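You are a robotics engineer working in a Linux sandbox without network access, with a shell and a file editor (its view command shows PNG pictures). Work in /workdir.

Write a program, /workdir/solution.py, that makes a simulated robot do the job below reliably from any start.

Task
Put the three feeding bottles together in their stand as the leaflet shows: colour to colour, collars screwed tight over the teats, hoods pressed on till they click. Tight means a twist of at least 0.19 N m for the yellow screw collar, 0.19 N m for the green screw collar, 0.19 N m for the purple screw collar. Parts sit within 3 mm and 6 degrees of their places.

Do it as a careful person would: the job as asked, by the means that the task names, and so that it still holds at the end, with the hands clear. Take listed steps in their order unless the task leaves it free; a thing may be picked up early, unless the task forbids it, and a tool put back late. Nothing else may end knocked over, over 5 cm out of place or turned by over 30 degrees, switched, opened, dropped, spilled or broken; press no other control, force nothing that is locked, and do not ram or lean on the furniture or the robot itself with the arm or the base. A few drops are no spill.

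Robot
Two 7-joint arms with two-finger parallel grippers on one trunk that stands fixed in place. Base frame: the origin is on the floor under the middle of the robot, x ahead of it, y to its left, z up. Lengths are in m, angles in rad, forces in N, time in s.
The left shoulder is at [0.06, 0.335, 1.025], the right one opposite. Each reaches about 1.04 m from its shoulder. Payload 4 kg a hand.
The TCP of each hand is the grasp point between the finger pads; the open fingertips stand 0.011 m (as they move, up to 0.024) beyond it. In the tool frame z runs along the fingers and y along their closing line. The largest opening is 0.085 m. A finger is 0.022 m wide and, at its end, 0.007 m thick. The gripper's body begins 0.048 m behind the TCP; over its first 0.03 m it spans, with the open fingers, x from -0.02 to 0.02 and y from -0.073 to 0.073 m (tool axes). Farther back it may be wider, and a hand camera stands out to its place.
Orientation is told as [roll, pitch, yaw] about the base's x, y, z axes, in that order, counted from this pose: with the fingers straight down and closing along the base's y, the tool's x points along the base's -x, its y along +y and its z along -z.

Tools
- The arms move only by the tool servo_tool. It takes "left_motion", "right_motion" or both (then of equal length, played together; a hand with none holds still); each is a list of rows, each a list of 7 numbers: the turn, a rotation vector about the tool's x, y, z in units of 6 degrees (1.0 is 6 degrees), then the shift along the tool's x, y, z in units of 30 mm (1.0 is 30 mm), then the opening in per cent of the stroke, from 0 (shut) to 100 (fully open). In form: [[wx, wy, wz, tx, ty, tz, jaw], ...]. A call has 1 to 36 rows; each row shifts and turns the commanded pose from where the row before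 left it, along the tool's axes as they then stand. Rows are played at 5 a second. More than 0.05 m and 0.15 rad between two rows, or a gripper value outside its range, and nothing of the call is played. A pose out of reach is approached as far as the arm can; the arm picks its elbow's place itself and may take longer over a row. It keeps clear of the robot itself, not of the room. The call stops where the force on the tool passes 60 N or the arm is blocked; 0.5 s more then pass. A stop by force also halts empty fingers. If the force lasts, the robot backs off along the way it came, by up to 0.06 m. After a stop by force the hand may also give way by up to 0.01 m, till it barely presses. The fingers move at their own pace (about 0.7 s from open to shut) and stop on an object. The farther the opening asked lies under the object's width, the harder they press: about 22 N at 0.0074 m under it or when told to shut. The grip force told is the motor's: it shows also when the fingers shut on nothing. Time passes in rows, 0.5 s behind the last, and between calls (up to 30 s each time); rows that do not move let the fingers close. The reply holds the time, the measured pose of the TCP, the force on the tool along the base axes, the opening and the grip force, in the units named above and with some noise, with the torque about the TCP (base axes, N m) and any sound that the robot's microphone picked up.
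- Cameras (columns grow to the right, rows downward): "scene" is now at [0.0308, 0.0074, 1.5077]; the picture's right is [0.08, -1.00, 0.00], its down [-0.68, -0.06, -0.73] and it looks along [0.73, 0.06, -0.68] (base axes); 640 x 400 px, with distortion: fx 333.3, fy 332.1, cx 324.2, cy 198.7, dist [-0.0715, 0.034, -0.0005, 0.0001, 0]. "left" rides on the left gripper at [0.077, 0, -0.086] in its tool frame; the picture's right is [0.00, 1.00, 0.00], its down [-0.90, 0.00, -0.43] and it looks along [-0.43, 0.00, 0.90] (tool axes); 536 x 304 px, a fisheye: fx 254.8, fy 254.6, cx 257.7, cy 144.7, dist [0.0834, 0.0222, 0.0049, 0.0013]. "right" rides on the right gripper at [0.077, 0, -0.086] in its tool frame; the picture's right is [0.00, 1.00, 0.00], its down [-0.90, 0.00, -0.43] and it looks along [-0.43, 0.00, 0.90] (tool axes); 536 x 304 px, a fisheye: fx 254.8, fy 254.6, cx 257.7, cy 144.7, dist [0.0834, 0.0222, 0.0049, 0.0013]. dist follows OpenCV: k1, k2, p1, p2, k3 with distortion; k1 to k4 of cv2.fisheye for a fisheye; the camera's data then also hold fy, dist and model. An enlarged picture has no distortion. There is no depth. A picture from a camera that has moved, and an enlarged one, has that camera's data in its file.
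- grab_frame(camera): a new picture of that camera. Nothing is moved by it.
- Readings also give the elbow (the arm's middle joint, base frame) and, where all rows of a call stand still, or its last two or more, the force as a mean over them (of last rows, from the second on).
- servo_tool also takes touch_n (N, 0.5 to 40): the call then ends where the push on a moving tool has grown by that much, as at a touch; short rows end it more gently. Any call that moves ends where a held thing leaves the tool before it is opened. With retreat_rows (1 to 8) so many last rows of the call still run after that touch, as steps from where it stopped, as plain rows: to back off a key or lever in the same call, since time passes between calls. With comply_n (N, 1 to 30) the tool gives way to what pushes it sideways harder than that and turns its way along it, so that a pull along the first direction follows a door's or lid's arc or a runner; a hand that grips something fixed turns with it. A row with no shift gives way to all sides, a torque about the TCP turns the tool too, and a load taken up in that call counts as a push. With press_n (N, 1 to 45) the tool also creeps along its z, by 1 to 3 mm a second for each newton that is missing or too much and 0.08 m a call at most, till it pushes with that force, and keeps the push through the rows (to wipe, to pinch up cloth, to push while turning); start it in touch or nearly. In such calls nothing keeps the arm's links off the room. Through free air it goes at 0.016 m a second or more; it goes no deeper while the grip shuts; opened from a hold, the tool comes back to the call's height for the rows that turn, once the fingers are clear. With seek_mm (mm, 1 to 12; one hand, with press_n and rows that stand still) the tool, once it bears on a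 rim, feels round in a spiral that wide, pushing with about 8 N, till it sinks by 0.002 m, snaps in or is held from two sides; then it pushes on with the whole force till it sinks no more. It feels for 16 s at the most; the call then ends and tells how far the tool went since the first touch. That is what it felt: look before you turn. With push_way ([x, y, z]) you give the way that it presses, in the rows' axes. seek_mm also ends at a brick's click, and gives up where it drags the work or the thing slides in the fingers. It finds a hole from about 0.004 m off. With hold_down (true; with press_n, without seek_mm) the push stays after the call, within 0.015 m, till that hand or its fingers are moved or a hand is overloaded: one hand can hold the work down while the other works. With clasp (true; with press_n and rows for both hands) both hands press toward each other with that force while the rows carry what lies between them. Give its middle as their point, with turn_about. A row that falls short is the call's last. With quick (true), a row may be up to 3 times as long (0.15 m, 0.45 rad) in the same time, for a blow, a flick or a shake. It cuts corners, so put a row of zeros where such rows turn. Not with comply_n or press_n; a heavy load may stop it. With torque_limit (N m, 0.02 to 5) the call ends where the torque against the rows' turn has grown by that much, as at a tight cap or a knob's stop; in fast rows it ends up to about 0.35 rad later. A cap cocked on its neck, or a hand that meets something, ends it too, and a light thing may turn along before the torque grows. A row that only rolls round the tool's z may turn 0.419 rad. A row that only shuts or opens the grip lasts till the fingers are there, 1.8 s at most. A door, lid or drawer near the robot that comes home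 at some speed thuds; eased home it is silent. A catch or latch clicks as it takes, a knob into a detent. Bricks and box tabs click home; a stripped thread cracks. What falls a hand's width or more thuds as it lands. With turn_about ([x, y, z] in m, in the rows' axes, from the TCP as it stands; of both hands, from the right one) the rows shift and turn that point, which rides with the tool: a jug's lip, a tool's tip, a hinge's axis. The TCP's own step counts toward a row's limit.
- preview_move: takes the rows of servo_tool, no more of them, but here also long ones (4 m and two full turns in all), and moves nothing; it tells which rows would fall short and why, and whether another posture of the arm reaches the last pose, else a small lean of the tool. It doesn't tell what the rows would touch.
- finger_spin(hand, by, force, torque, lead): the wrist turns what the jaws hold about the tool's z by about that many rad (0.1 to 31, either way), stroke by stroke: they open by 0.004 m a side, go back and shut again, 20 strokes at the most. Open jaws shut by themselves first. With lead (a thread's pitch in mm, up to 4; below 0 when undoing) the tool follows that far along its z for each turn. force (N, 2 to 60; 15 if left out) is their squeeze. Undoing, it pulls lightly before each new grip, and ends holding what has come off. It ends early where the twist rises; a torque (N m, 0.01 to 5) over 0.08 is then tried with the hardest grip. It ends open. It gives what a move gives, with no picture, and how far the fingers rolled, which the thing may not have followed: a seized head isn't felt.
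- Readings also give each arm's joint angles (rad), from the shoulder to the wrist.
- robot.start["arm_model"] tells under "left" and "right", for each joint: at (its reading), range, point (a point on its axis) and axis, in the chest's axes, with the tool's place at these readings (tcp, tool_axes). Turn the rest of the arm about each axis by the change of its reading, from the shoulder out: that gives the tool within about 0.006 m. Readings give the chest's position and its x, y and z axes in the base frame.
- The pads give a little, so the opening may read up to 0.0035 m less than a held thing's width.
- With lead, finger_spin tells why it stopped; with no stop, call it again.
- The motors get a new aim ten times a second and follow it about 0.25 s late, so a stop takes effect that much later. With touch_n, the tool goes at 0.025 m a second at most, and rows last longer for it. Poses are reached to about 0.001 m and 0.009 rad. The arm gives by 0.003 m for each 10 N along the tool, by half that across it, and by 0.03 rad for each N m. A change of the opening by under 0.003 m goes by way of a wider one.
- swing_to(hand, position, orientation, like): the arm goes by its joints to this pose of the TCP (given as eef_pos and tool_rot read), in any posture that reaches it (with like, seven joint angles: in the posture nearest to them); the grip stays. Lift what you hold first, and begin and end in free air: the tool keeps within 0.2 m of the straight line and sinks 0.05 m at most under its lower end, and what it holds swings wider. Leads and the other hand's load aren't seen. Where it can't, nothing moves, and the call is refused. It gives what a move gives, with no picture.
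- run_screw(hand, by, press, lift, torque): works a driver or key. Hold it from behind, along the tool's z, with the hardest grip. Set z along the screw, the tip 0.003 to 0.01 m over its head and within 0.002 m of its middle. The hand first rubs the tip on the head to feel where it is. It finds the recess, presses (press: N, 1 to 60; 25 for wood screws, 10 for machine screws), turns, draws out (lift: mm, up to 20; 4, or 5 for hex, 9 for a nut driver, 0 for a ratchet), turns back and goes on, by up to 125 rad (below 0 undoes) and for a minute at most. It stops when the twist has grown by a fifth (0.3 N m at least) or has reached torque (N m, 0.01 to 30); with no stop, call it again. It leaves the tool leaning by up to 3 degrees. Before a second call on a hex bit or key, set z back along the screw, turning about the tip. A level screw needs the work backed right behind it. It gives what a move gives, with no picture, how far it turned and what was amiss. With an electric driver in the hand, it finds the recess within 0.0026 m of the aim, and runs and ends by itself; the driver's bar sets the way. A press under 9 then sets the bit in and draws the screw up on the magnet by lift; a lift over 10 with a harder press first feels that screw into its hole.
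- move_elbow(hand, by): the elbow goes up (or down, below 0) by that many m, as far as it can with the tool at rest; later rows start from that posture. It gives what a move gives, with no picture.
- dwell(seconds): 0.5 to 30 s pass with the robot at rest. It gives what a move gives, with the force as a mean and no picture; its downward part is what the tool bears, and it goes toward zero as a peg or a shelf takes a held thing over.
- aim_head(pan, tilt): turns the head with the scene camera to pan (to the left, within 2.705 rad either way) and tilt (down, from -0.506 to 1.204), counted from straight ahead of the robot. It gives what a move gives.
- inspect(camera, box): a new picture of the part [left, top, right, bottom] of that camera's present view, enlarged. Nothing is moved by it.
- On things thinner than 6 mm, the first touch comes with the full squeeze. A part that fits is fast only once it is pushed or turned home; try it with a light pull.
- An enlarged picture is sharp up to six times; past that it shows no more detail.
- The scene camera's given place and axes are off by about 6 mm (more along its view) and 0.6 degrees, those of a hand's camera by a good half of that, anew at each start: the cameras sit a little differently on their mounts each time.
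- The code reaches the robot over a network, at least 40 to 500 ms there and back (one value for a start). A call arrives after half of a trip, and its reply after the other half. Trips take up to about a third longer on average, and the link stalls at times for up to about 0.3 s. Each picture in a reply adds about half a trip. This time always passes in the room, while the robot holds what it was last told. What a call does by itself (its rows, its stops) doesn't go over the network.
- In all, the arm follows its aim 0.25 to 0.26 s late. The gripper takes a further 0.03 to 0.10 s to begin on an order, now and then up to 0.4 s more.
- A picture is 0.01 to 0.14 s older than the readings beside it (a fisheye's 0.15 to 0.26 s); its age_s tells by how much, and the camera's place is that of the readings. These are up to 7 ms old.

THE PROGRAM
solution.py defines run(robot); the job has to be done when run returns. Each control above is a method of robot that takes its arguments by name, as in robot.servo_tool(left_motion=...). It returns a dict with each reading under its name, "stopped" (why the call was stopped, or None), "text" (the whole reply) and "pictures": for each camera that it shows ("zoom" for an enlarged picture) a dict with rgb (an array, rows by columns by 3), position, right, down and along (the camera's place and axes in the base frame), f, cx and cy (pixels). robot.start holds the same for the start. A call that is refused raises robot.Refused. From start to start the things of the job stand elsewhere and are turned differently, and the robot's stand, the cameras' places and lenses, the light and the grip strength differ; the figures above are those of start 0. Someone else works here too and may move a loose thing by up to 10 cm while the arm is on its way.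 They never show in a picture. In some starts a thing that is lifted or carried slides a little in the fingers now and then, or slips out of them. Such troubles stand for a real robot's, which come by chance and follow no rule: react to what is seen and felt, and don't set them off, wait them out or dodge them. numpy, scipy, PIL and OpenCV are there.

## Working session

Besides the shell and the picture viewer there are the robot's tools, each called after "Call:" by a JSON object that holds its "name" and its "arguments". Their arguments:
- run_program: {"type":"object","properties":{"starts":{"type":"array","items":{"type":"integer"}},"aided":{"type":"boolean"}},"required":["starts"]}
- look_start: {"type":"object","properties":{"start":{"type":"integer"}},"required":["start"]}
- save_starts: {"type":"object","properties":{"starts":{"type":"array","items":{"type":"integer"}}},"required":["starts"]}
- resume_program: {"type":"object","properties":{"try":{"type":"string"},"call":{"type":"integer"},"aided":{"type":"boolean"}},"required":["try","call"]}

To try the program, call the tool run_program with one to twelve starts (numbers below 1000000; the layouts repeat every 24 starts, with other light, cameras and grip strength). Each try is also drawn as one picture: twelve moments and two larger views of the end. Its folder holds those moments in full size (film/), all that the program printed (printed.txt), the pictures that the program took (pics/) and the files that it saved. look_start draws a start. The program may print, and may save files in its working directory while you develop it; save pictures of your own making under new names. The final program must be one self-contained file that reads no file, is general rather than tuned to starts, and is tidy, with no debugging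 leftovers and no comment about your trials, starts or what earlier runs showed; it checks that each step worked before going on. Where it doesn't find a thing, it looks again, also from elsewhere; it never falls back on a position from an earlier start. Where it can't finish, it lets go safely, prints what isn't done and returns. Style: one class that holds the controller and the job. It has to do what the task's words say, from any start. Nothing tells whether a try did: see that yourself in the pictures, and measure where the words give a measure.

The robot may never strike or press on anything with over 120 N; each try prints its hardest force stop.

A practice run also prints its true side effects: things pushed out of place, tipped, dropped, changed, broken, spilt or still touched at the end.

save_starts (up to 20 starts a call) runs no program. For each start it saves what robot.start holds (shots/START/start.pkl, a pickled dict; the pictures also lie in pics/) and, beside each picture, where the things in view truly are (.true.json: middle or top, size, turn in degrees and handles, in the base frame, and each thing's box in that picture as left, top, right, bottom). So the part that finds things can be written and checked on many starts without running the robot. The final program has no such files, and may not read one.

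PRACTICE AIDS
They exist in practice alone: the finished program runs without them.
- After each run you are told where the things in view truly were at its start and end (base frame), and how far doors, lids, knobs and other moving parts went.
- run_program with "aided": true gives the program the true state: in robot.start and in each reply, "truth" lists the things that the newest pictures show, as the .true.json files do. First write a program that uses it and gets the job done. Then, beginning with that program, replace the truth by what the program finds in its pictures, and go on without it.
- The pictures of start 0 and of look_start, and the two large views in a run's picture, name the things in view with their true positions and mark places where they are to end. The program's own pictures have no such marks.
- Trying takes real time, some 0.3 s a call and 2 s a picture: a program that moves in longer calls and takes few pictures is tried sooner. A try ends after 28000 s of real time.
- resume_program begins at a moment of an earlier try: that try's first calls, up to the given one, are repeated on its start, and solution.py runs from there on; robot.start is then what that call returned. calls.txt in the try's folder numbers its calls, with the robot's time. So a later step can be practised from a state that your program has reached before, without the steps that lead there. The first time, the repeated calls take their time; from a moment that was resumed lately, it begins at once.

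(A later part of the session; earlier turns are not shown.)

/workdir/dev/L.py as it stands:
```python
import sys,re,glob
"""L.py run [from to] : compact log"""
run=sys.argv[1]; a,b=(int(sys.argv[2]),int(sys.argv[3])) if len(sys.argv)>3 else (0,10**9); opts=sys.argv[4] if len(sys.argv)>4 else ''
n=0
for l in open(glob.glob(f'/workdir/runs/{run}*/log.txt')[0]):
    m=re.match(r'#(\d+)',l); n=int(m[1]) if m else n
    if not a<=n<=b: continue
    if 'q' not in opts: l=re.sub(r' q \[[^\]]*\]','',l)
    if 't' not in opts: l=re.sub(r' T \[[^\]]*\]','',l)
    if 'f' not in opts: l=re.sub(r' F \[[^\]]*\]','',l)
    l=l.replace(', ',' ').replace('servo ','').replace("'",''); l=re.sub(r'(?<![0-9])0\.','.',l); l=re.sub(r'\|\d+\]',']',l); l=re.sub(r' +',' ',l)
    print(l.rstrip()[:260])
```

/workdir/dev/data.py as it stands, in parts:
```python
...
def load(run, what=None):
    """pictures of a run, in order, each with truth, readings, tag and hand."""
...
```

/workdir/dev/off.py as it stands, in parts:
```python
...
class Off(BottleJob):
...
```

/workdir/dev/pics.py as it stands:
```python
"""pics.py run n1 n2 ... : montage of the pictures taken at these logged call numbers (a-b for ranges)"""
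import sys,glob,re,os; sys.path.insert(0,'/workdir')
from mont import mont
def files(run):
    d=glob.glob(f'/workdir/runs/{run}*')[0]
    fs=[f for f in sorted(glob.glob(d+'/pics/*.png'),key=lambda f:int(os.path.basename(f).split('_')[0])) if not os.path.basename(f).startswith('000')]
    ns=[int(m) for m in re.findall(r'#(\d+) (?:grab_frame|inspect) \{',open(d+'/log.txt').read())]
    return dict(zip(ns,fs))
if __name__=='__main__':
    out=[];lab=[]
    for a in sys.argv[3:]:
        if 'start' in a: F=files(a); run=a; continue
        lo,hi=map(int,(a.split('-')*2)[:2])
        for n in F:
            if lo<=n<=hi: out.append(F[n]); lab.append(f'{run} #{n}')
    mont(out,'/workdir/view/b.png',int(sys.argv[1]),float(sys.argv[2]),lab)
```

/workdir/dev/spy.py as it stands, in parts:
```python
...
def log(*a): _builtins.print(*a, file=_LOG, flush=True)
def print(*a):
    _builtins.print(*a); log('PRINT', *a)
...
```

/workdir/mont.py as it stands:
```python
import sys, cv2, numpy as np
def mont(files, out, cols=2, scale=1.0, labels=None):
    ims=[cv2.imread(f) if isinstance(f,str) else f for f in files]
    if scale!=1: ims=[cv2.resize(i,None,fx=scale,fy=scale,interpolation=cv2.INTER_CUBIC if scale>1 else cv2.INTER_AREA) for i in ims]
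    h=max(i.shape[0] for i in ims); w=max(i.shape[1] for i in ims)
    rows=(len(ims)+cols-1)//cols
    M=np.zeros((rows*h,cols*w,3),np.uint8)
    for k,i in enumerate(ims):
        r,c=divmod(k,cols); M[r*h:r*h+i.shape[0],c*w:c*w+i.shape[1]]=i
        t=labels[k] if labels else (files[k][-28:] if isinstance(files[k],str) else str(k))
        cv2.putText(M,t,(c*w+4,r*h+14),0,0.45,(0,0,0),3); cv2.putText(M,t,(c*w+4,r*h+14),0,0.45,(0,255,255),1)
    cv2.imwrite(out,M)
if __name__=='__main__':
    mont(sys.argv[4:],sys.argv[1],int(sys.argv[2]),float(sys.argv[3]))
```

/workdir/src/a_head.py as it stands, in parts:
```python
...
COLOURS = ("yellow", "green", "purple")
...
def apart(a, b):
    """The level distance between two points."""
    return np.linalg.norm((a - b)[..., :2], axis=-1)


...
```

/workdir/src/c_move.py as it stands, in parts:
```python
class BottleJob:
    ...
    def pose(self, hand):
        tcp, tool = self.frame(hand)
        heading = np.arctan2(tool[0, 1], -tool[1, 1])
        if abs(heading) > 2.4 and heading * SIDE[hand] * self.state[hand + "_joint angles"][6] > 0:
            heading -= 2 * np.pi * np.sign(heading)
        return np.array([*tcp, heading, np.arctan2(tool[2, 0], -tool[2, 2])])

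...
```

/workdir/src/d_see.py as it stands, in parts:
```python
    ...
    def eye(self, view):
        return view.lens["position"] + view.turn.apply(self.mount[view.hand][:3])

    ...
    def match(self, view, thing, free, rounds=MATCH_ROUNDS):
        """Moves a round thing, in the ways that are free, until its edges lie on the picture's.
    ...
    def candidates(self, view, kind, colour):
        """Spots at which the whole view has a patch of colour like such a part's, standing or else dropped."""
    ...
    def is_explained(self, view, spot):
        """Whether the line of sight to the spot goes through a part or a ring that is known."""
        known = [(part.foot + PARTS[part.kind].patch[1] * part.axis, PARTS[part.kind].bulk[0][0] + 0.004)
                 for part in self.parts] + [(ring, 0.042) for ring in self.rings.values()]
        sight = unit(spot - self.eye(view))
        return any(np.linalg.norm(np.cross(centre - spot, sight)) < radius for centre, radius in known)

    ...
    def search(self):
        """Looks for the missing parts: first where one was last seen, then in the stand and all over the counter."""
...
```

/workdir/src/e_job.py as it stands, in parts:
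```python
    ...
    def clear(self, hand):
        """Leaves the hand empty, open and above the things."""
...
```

```bash
cd /workdir; cat > dev/found.py <<'E'
import re,glob,sys,numpy as np,collections
R=collections.defaultdict(list)
for f in sorted(glob.glob('/workdir/runs/02[2-9]_*/log.txt')+glob.glob('/workdir/runs/0[3-9]*/log.txt')):
    L=open(f).read().split('\n')
    for i,l in enumerate(L):
        m=re.match(r'NOTE FOUND (.*) score (\S+) \| ERR \[(.*)\] tilt (\S+)',l)
        if not m: continue
        c=re.search(r'strength (\S+) off (\S+)',L[i-1])
        if not c: continue
        err=np.linalg.norm([float(x) for x in m[3].split()]); t=re.search(r'tilt (\d+) score',L[i-2])
        R[m[1],err<12,int(t[1])>15 if t else False].append((float(m[2]),float(c[1]),float(c[2])))
for k in sorted(R):
    a=np.array(R[k]); print(k,len(a),'score',np.percentile(a[:,0],[0,5,50,100]).round(2),'strength',np.percentile(a[:,1],[0,5,50,100]).round(2),'off',np.percentile(a[:,2],[0,5,50,95,100]).round(2))
E
python3 dev/found.py; python3 dev/pics.py 3 0.8 028_start2 52 56 58 028_start36 50-60 028_start19 54-62 2>&1 | tail -3; grep -n "grab_frame\|recognise bottle" runs/028_start36/log.txt runs/028_start19/log.txt | cut -c1-150 | tail -32
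```

```text
('green bottle', np.False_, True) 1 score [0.35 0.35 0.35 0.35] strength [0.43 0.43 0.43 0.43] off [0. 0. 0. 0. 0.]
('green bottle', np.True_, False) 45 score [0.38 0.43 0.48 0.55] strength [0.27 0.3  0.37 0.45] off [-0.22 -0.18 -0.07  0.01  0.03]
('green bottle', np.True_, True) 1 score [0.45 0.45 0.45 0.45] strength [0.52 0.52 0.52 0.52] off [-0.08 -0.08 -0.08 -0.08 -0.08]
('green collar', np.True_, False) 45 score [0.48 0.49 0.52 0.57] strength [0.38 0.46 0.52 0.57] off [-0.19 -0.14 -0.07 -0.01  0.  ]
('green collar', np.True_, True) 1 score [0.41 0.41 0.41 0.41] strength [0.48 0.48 0.48 0.48] off [-0.05 -0.05 -0.05 -0.05 -0.05]
('green hood', np.False_, True) 2 score [0.47 0.47 0.48 0.48] strength [0.63 0.63 0.64 0.64] off [-0.07 -0.07 -0.03  0.01  0.01]
('green hood', np.True_, False) 47 score [0.41 0.42 0.53 0.79] strength [0.39 0.42 0.45 0.48] off [-0.22 -0.14 -0.07  0.01  0.03]
('green hood', np.True_, True) 2 score [0.72 0.72 0.74 0.76] strength [0.44 0.45 0.52 0.59] off [-0.02 -0.02  0.02  0.05  0.05]
('purple bottle', np.False_, True) 2 score [0.29 0.3  0.35 0.41] strength [0.32 0.32 0.32 0.33] off [-0.14 -0.13 -0.06  0.01  0.02]
('purple bottle', np.True_, False) 44 score [0.32 0.35 0.49 0.6 ] strength [0.24 0.25 0.31 0.38] off [-0.07 -0.05  0.02  0.09  0.13]
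('purple bottle', np.True_, True) 1 score [0.41 0.41 0.41 0.41] strength [0.43 0.43 0.43 0.43] off [0.11 0.11 0.11 0.11 0.11]
('purple collar', np.True_, False) 45 score [0.46 0.46 0.5  0.61] strength [0.37 0.37 0.42 0.46] off [0.01 0.02 0.06 0.12 0.19]
('purple collar', np.True_, True) 1 score [0.47 0.47 0.47 0.47] strength [0.42 0.42 0.42 0.42] off [0.02 0.02 0.02 0.02 0.02]
('purple hood', np.True_, False) 44 score [0.4  0.41 0.49 0.54] strength [0.36 0.37 0.39 0.41] off [-0.04 -0.03  0.06  0.1   0.14]
('purple hood', np.True_, True) 2 score [0.64 0.64 0.65 0.66] strength [0.38 0.38 0.41 0.44] off [0.07 0.07 0.08 0.1  0.1 ]
('teat', np.True_, False) 139 score [0.33 0.44 0.52 0.7 ] strength [0.19 0.24 0.29 0.38] off [-0.08 -0.06 -0.01  0.03  0.14]
('teat', np.True_, True) 4 score [0.37 0.38 0.44 0.52] strength [0.19 0.19 0.22 0.23] off [-0.02 -0.02 -0.    0.02  0.02]
('yellow bottle', np.False_, False) 2 score [0.35 0.35 0.37 0.39] strength [0.52 0.52 0.56 0.61] off [-0.45 -0.45 -0.44 -0.42 -0.42]
('yellow bottle', np.False_, True) 6 score [0.26 0.26 0.31 0.38] strength [0.13 0.14 0.6  0.75] off [-0.43 -0.43 -0.4  -0.36 -0.35]
('yellow bottle', np.True_, False) 50 score [0.44 0.45 0.5  0.54] strength [0.46 0.49 0.79 0.98] off [-0.11 -0.09 -0.05 -0.01 -0.01]
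('yellow bottle', np.True_, True) 1 score [0.4 0.4 0.4 0.4] strength [1.18 1.18 1.18 1.18] off [0.01 0.01 0.01 0.01 0.01]
('yellow collar', np.True_, False) 44 score [0.53 0.54 0.58 0.64] strength [0.91 0.93 1.1  1.36] off [-0.02 -0.02  0.01  0.03  0.04]
('yellow collar', np.True_, True) 1 score [0.54 0.54 0.54 0.54] strength [0.76 0.76 0.76 0.76] off [-0.06 -0.06 -0.06 -0.06 -0.06]
('yellow hood', np.True_, False) 46 score [0.4  0.44 0.55 0.61] strength [0.9  0.94 0.98 1.06] off [-0.06 -0.05 -0.03 -0.02 -0.01]
('yellow hood', np.True_, True) 4 score [0.72 0.72 0.75 0.81] strength [1.02 1.02 1.23 1.42] off [-0.06 -0.05  0.01  0.03  0.03]
runs/028_start36/log.txt:66:#35 grab_frame {'camera': 'left'}
runs/028_start36/log.txt:85:#47 grab_frame {'camera': 'left'}
runs/028_start36/log.txt:91:#50 grab_frame {'camera': 'left'}
runs/028_start36/log.txt:93:NOTE recognise bottle purple [0.69   0.402  0.9727] -> bottle [0.6895 0.4037 0.9034] tilt 0 score 0.46
runs/028_start36/log.txt:97:#53 grab_frame {'camera': 'left'}
runs/028_start36/log.txt:103:#56 grab_frame {'camera': 'left'}
runs/028_start36/log.txt:105:#58 grab_frame {'camera': 'left'}
runs/028_start36/log.txt:107:#60 grab_frame {'camera': 'left'}
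runs/028_start36/log.txt:109:#62 grab_frame {'camera': 'left'}
runs/028_start36/log.txt:112:NOTE recognise bottle green [0.6579 0.1645 0.9787] -> bottle [0.6573 0.1655 0.9349] tilt 8 score 0.53
runs/028_start36/log.txt:115:NOTE recognise bottle green [0.6588 0.0765 0.9787] -> bottle [0.6536 0.0749 0.9206] tilt 18 score 0.35
runs/028_start19/log.txt:5:#5 grab_frame {'camera': 'right'}
runs/028_start19/log.txt:6:#6 grab_frame {'camera': 'right'}
runs/028_start19/log.txt:24:#18 grab_frame {'camera': 'right'}
runs/028_start19/log.txt:26:NOTE recognise bottle green [0.618  0.252  0.9733] -> bottle [0.6172 0.253  0.9047] tilt 0 score 0.45
runs/028_start19/log.txt:60:#29 grab_frame {'camera': 'right'}
runs/028_start19/log.txt:66:#32 grab_frame {'camera': 'right'}
runs/028_start19/log.txt:69:#35 grab_frame {'camera': 'left'}
runs/028_start19/log.txt:70:#36 grab_frame {'camera': 'left'}
runs/028_start19/log.txt:87:#46 grab_frame {'camera': 'left'}
runs/028_start19/log.txt:91:#49 grab_frame {'camera': 'left'}
runs/028_start19/log.txt:97:#52 grab_frame {'camera': 'left'}
runs/028_start19/log.txt:99:NOTE recognise bottle yellow [0.723  0.345  0.9724] -> bottle [0.7214 0.3434 0.904 ] tilt 0 score 0.47
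runs/028_start19/log.txt:103:#55 grab_frame {'camera': 'left'}
runs/028_start19/log.txt:105:#57 grab_frame {'camera': 'left'}
runs/028_start19/log.txt:107:NOTE recognise bottle purple [0.717  0.39   0.9724] -> bottle [0.7867 0.3753 0.9007] tilt 91 score 0.21
runs/028_start19/log.txt:109:NOTE recognise bottle purple [0.3    0.015  0.9724] -> bottle [ 0.2714 -0.0558  0.9337] tilt 99 score 0.29
runs/028_start19/log.txt:112:#61 grab_frame {'camera': 'left'}
runs/028_start19/log.txt:114:#63 grab_frame {'camera': 'left'}
runs/028_start19/log.txt:117:NOTE recognise bottle purple [0.6602 0.128  0.9784] -> bottle [0.6597 0.1287 0.9333] tilt 8 score 0.54
runs/028_start19/log.txt:120:NOTE recognise bottle purple [0.6602 0.04   0.9784] -> bottle [0.6597 0.0583 0.9724] tilt 157 score 0.37
runs/028_start19/log.txt:123:NOTE recognise bottle purple [ 0.6602 -0.048   0.9784] -> bottle [ 0.6585 -0.0179  0.9772] tilt 148 score 0.41
```

View /workdir/view/b.png

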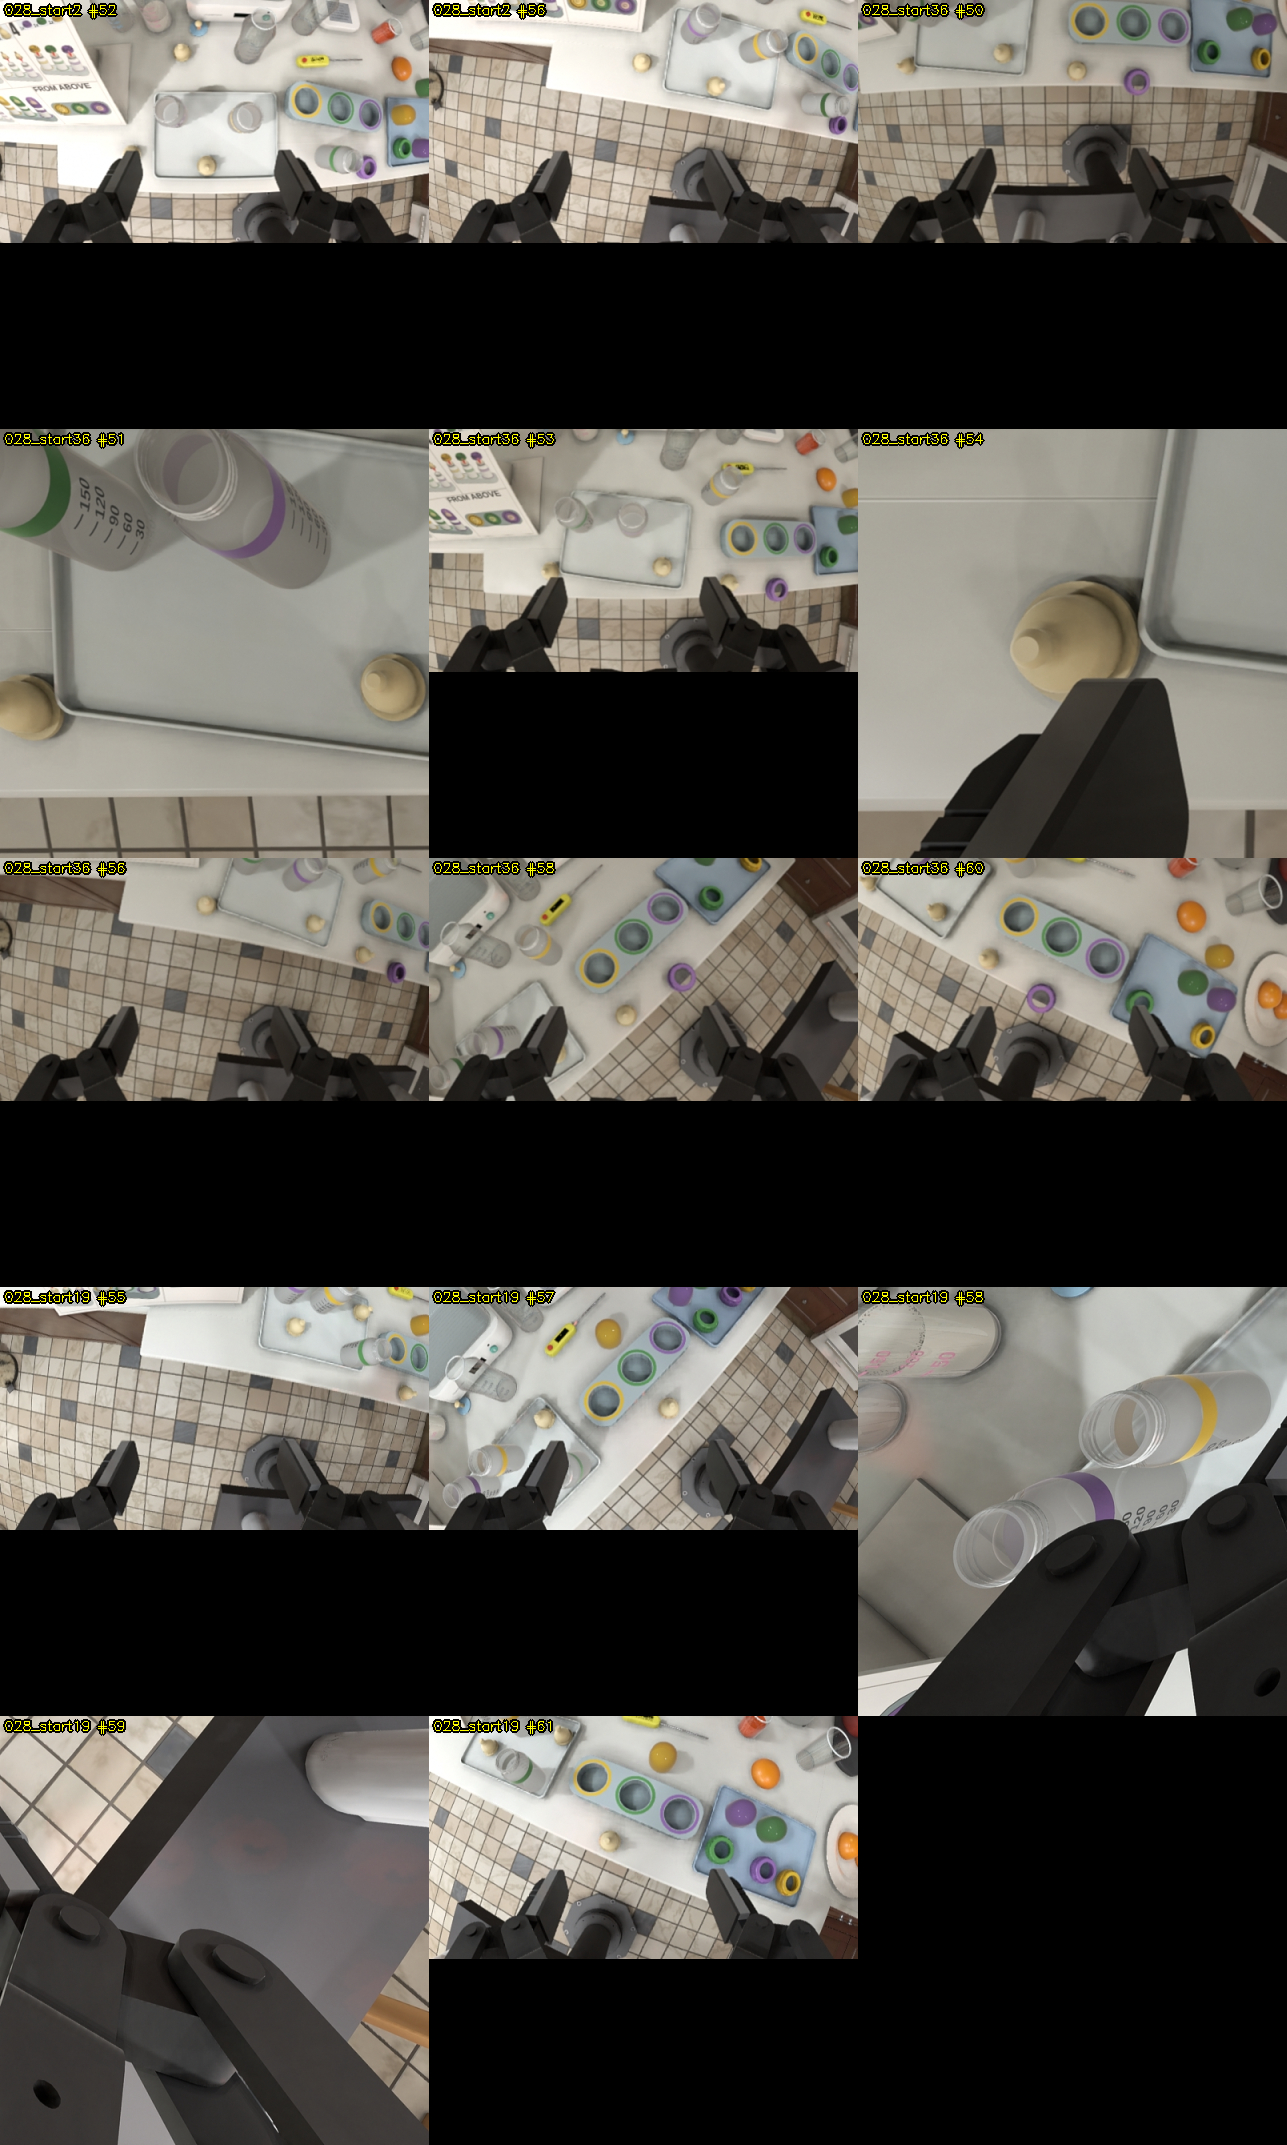

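```bash
cd /workdir; cat dev/data.py dev/q8.py
```

```text
import glob, json, os, re, numpy as np, cv2
from scipy.spatial.transform import Rotation
np.set_printoptions(precision=4, suppress=True, linewidth=200)
RUNS=[f'018_start{s}' for s in (0,1,8,19)]+[f'019_start{s}' for s in (2,3,4,6,7,10,11,13,18,21,22,23)]
def load(run, what=None):
    """pictures of a run, in order, each with truth, readings, tag and hand."""
    files=[f for f in sorted(glob.glob(f'/workdir/runs/{run}/pics/*.png'),key=lambda f:int(os.path.basename(f).split('_')[0])) if not os.path.basename(f).startswith('000')]
    A=[json.loads(l) for l in open(f'/workdir/runs/{run}/truth.jsonl')]
    tags={-t['n']:t['tag'] for t in A if 'tag' in t}
    ns={int(m) for m in re.findall(r'#(\d+) (?:grab_frame|inspect) \{',open(f'/workdir/runs/{run}/log.txt').read())}
    T=[t for t in A if t['n'] in ns and 'tag' not in t]
    assert len(T)==len(files),(run,len(T),len(files))
    out=[]
    for f,t in zip(files,T):
        tag=tags.get(t['n'],{})
        if what and tag.get('what') not in what: continue
        d=json.load(open(f[:-3]+'json')); d['file']=f; d['rgb']=cv2.imread(f)[:,:,::-1].copy(); d['truth']=t['truth']; d['read']=t['read']; d['n']=t['n']; d['tag']=tag; d['run']=run
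        d['hand']=min(('left','right'),key=lambda h:abs(np.linalg.norm(np.array(t['read'][h+'_eef_pos'])-d['position'])-0.1154))
        out.append(d)
    return out
exec(open('/workdir/dev/p4.py').read())
import collections
PATCH={'bottle':(.028,.070,1.0,.039,.10),'teat':(.009,.014,2.8,.028,.2),'collar':(.021,.019,2.8,.037,.3),'hood':(.014,.024,2.8,.039,.3)}
def tintmap(p,view,colour):
    rgb=view.image/p.white[view.hand].astype(np.float32); t=tint(rgb,colour)
    if colour is None: t=np.minimum(t,0.75-t*1.5)
    return t.astype(np.float32)
def candidates(p,view,kind,colour):
    radius,height,arc,outer,cap=PATCH[kind]; G=grid(p.table+.002+height,0.004); eye=p.eye(view)
    T=np.clip(tintmap(p,view,colour),0,cap)/cap
    to=np.arctan2(eye[1]-G[...,1],eye[0]-G[...,0])
    plane=cv2.remap(T,p.project(view,G).astype(np.float32),None,cv2.INTER_LINEAR) if 0 else None
    def mean(r,angles): return np.mean([cv2.remap(T,p.project(view,G+r*level(to+a)).astype(np.float32),None,cv2.INTER_LINEAR) for a in angles],0)
    S=mean(radius,np.linspace(-arc,arc,9))-mean(outer,np.linspace(-arc,arc,9))
    if kind=='bottle': S-=mean(.014,np.linspace(-3,3,6))
    pk=np.argwhere((S==cv2.dilate(S,np.ones((15,15))))&(S>.1))
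    return sorted([(S[tuple(k)],G[tuple(k)]-height*UP) for k in pk],key=lambda c:-c[0])
R=collections.defaultdict(list); FP=collections.defaultdict(list)
for r in RUNS[int(sys.argv[1])::2]:
    p=job_for(r); D=load(r,['survey']); truth={}
    for d in D:
        for t in d['truth']:
            if kind_of(t['name']): truth[t['name'],round(t['centre'][0],2),round(t['centre'][1],2)]=t
    X=p.X['left']; rings=np.array([X[0],X[1],.93])+np.outer([-1,0,1],.088*level(X[3])); got=collections.defaultdict(list); fp=collections.Counter()
    for d in D:
        v=make_view(d)
        for kind in KINDS:
            for colour in ([None] if kind=='teat' else COLOURS):
                C=[c for c in candidates(p,v,kind,colour) if np.linalg.norm((rings-c[1])[:,:2],axis=1).min()>.055]
                rank=0
                for s,f in C:
                    near=[(k,t) for k,t in truth.items() if np.linalg.norm(f[:2]-t['centre'][:2])<.015]
                    hit=[k for k,t in near if kind_of(k[0])==kind and (kind=='teat' or k[0].startswith(colour))]
                    if hit: got[hit[0]].append((round(float(s),2),rank,round(np.linalg.norm(f[:2]-truth[hit[0]]['centre'][:2])*1e3)))
                    elif not near: rank+=1; FP[kind].append(s)
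    for k in truth: 
        g=sorted(got[k])[::-1]; R[kind_of(k[0])].append((g[0] if g else (0,9,0),g[1][0] if len(g)>1 else 0,r[9:],k))
for kind in KINDS:
    L=sorted(R[kind]); print(kind,len(L),'worst',*[f'{a} {b} {c}' for a,b,c,k in L[:4]],'| max rank',max(l[0][1] for l in L),'max err',max(l[0][2] for l in L),'| false/picture >.2,.3,.5:',[round((np.array(FP[kind])>t).sum()/56,1) for t in (.2,.3,.5)])
```

```bash
cd /workdir; sed -i "s|glob.glob(f'/workdir/runs/{run}\*')\[0\]|f'/workdir/runs/{run}'|" dev/pics.py; sed -i "s|glob.glob(f'/workdir/runs/{run}\*/log.txt')\[0\]|f'/workdir/runs/{run}/log.txt'|" dev/L.py
cat > dev/recall.py <<'E'
import os; os.environ['OMP_NUM_THREADS']='1'; os.environ['OPENBLAS_NUM_THREADS']='1'
exec(open('/workdir/dev/off.py').read())
import collections
LAST=[]
_p=peaks
def peaks(points,merit,least):
    LAST.append((points,cv2.GaussianBlur(merit,(0,0),1.2))); return _p(points,merit,least)
runs=sorted(os.path.basename(r) for r in glob.glob('/workdir/runs/02[68]_*'))[int(sys.argv[1])::2]
for run in runs:
    D=load(run); tags=[d for d in D if d['tag']]; first=next((d['n'] for d in D if d['tag'].get('what') in('RING','LOCATE')),10**9)
    tag=[d['tag'] for d in tags if d['n']<first][-1]; got=collections.defaultdict(list); fp=collections.Counter()
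    for d in D:
        if 'dist' not in d or d['n']>first or d['n']<15: continue
        j=Off(d,tag)
        if abs(j.pose(j.hand)[2]-1.22)>.01: continue
        for c in COLOURS:
            LAST.clear(); j.candidates(j.view,'bottle',c); P,M=LAST[0]
            t=[t for t in d['truth'] if t['name']==f'{c} feeding bottle']
            far=np.ones(M.shape,bool)
            if t:
                dist=apart(P,np.array(t[0]['centre'])); far=dist>.04; e=j.eye(j.view)
                if apart(e,np.array(t[0]['centre']))<.3: got[c].append(f"{M[dist<.01].max():.2f}@{apart(e,np.array(t[0]['centre']))*100:.0f}")
            for th in (.2,.3,.42): fp[th]+=sum(not j.is_explained(j.view,s) for s in _p(P,M*far,th))
    print(run,dict(got),dict(fp),flush=True)
E
(python3 dev/recall.py 0 > /tmp/a.txt & python3 dev/recall.py 1 > /tmp/b.txt; wait); cat /tmp/a.txt /tmp/b.txt | tr -d "'" | sort; grep -B3 "FOUND green hood" runs/*/log.txt | grep -B3 "ERR \[ *-\?[0-9][0-9]" | cut -c1-200 | head
```

```text
026_start24 {green: [0.60@25, 0.60@23, 0.59@23, 0.61@23, 0.21@10, 0.44@16], yellow: [0.00@23, 0.48@13], purple: [0.55@21, 0.00@2]} {0.2: 2, 0.3: 0, 0.42: 0}
026_start25 {green: [0.63@24, 0.62@23, 0.62@23, 0.62@22, 0.07@16, 0.56@22], yellow: [0.70@29, 0.70@29, 0.69@29, 0.20@17, 0.61@15], purple: [0.29@22, 0.23@10, 0.71@29]} {0.2: 0, 0.3: 0, 0.42: 0}
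026_start27 {green: [0.58@25, 0.56@23, 0.56@23, 0.55@23, 0.31@11, 0.55@17], purple: [0.35@13, 0.04@6, 0.65@25], yellow: [0.51@13, 0.60@14]} {0.2: 1, 0.3: 1, 0.42: 0}
026_start29 {green: [0.57@28, 0.55@28, 0.60@28, 0.48@14, 0.43@14], yellow: [0.69@23, 0.09@5, 0.61@16], purple: [0.28@12, 0.57@20]} {0.2: 1, 0.3: 1, 0.42: 0}
026_start30 {green: [0.49@18, 0.48@16, 0.49@16, 0.49@16, 0.39@13, 0.64@25], yellow: [0.58@30, 0.50@11], purple: [0.46@17, 0.02@6]} {0.2: 4, 0.3: 3, 0.42: 0}
026_start33 {yellow: [0.46@23, 0.57@21, 0.52@21, 0.53@21, 0.48@15, 0.68@24], green: [0.34@24, 0.47@22, 0.45@22, 0.46@22, -0.00@5, 0.41@17], purple: [0.36@13, 0.57@20]} {0.2: 1, 0.3: 0, 0.42: 0}
026_start36 {yellow: [0.70@29, 0.70@29, 0.70@28, 0.00@21, 0.72@23, 0.60@16, 0.60@14], purple: [0.50@23, 0.07@7, 0.68@26, 0.64@28, 0.27@11], green: [0.37@14, 0.39@22, 0.57@22]} {0.2: 1, 0.3: 0, 0.42: 0}
026_start38 {yellow: [0.70@22, 0.01@3, 0.67@18, 0.09@29, 0.54@13, 0.66@17], green: [0.39@14, 0.02@6, 0.67@25, 0.01@21, 0.04@6, 0.45@15], purple: [0.27@12, 0.33@13, 0.08@22, 0.62@22]} {0.2: 5, 0.3: 2, 0.42: 0}
026_start39 {yellow: [0.56@23, 0.58@21, 0.56@21, 0.59@21, -0.00@17, 0.69@25, 0.35@9, 0.60@15], green: [0.00@3, 0.31@21, 0.00@3, 0.00@3, 0.00@3, 0.53@18, 0.39@15, 0.15@9, 0.00@29], purple: [0.00@27, 0.32@12, 0.20@28, 0.43@15]} {0.2: 2, 0.3: 2, 0.42: 0}
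026_start40 {yellow: [0.67@21, 0.07@6, 0.60@15], green: [0.50@16, 0.06@6, 0.68@26], purple: [0.33@14, 0.42@13]} {0.2: 5, 0.3: 1, 0.42: 0}
026_start41 {green: [0.36@26, 0.47@24, 0.47@24, 0.46@24, 0.08@11, 0.44@15, 0.07@12, 0.65@29, 0.00@4, 0.62@22, 0.65@26, 0.47@24, 0.18@11, 0.44@15, 0.33@26], yellow: [0.65@22, 0.07@4, 0.65@16, 0.46@15, 0.58@15, 0.22@7, 0.65@22, 0.08@5, 0.65@16], purple: [0.32@16, 0.02@5, 0.00@26, 0.37@16, 0.00@7, 0.32@16, 0.03@5]} {0.2: 9, 0.3: 2, 0.42: 0}
026_start44 {yellow: [0.68@29, 0.42@11], green: [0.50@21, 0.05@7], purple: [0.52@19]} {0.2: 0, 0.3: 0, 0.42: 0}
028_start10 {green: [0.61@29, 0.66@28, 0.65@28, 0.65@27, 0.40@13, 0.33@13], yellow: [0.66@19, 0.10@6], purple: [0.63@26, 0.09@7]} {0.2: 4, 0.3: 0, 0.42: 0}
028_start11 {yellow: [0.69@28, 0.67@27, 0.68@27, 0.69@27, 0.48@12, 0.52@13], green: [0.54@19, 0.52@18, 0.51@18, 0.52@18, 0.11@9, 0.59@21], purple: [0.58@19, 0.00@4]} {0.2: 2, 0.3: 0, 0.42: 0}
028_start13 {green: [0.39@19, 0.29@11], purple: [0.59@29, 0.15@11, 0.48@17], yellow: [0.52@21, 0.00@29]} {0.2: 0, 0.3: 0, 0.42: 0}
028_start18 {green: [-0.00@19, 0.21@18, 0.22@18, 0.23@18, 0.18@10, 0.00@26], yellow: [0.71@27, 0.28@9, 0.58@13], purple: [0.45@17, 0.30@11]} {0.2: 7, 0.3: 3, 0.42: 0}
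028_start19 {green: [0.58@25, 0.54@22, 0.55@22, 0.55@22, 0.06@7, 0.38@15], yellow: [0.00@21, 0.48@12], purple: [0.24@27, 0.22@11, 0.32@27]} {0.2: 2, 0.3: 1, 0.42: 0}
028_start2 {green: [0.00@10, 0.54@28, 0.02@9, 0.01@9, 0.03@9, 0.34@14], purple: [0.66@26, 0.02@7, 0.46@15], yellow: [-0.46@21, 0.15@1]} {0.2: 5, 0.3: 5, 0.42: 0}
028_start22 {yellow: [0.60@24, 0.07@5, 0.71@20], green: [0.42@16, 0.04@5, 0.66@26], purple: [0.24@13, 0.53@16]} {0.2: 2, 0.3: 1, 0.42: 0}
028_start23 {green: [0.18@11, 0.64@30, 0.05@8, 0.05@8, 0.05@9, 0.23@9, 0.67@28], yellow: [0.46@30, 0.46@30, 0.58@14, 0.30@8, 0.72@28], purple: [0.63@27, 0.07@8, 0.56@19]} {0.2: 4, 0.3: 0, 0.42: 0}
028_start24 {green: [0.61@25, 0.59@23, 0.61@23, 0.58@23, 0.21@9, 0.45@16], yellow: [0.00@23, 0.48@13], purple: [0.54@21, -0.00@2]} {0.2: 2, 0.3: 1, 0.42: 0}
028_start30 {green: [0.52@18, 0.50@16, 0.48@16, 0.51@16, 0.38@13], yellow: [0.67@30], purple: [0.45@17]} {0.2: 4, 0.3: 3, 0.42: 0}
028_start36 {yellow: [0.69@29, 0.69@29, 0.69@28, 0.00@21, 0.70@23], purple: [0.53@23, 0.07@7, 0.64@26], green: [0.37@14, 0.40@22]} {0.2: 0, 0.3: 0, 0.42: 0}
028_start8 {green: [0.68@28, 0.67@28, 0.67@28, 0.22@11, 0.13@9], yellow: [0.62@21, 0.15@7], purple: [0.55@21, -0.00@3]} {0.2: 1, 0.3: 1, 0.42: 0}
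runs/027_start10/log.txt-#95 inspect {'camera': 'right', 'box': [243, 49, 309, 114]}
runs/027_start10/log.txt-NOTE recognise collar green [ 0.531  -0.018   0.9205] -> hood [ 0.5325 -0.0199  0.9156] tilt 153 score 0.48
runs/027_start10/log.txt-NOTE colour hood green strength 0.63 off -0.07
runs/027_start10/log.txt:NOTE FOUND green hood score 0.48 | ERR [-96.1 181.9  -3.3] tilt 0
--
runs/027_start10/log.txt-#101 inspect {'camera': 'right', 'box': [239, 42, 304, 107]}
runs/027_start10/log.txt-NOTE recognise collar green [ 0.531  -0.018   0.9205] -> hood [ 0.5341 -0.0199  0.9125] tilt 152 score 0.47
runs/027_start10/log.txt-NOTE colour hood green strength 0.64 off 0.01
runs/027_start10/log.txt:NOTE FOUND green hood score 0.47 | ERR [-93.8 182.3  -3.1] tilt 0
```

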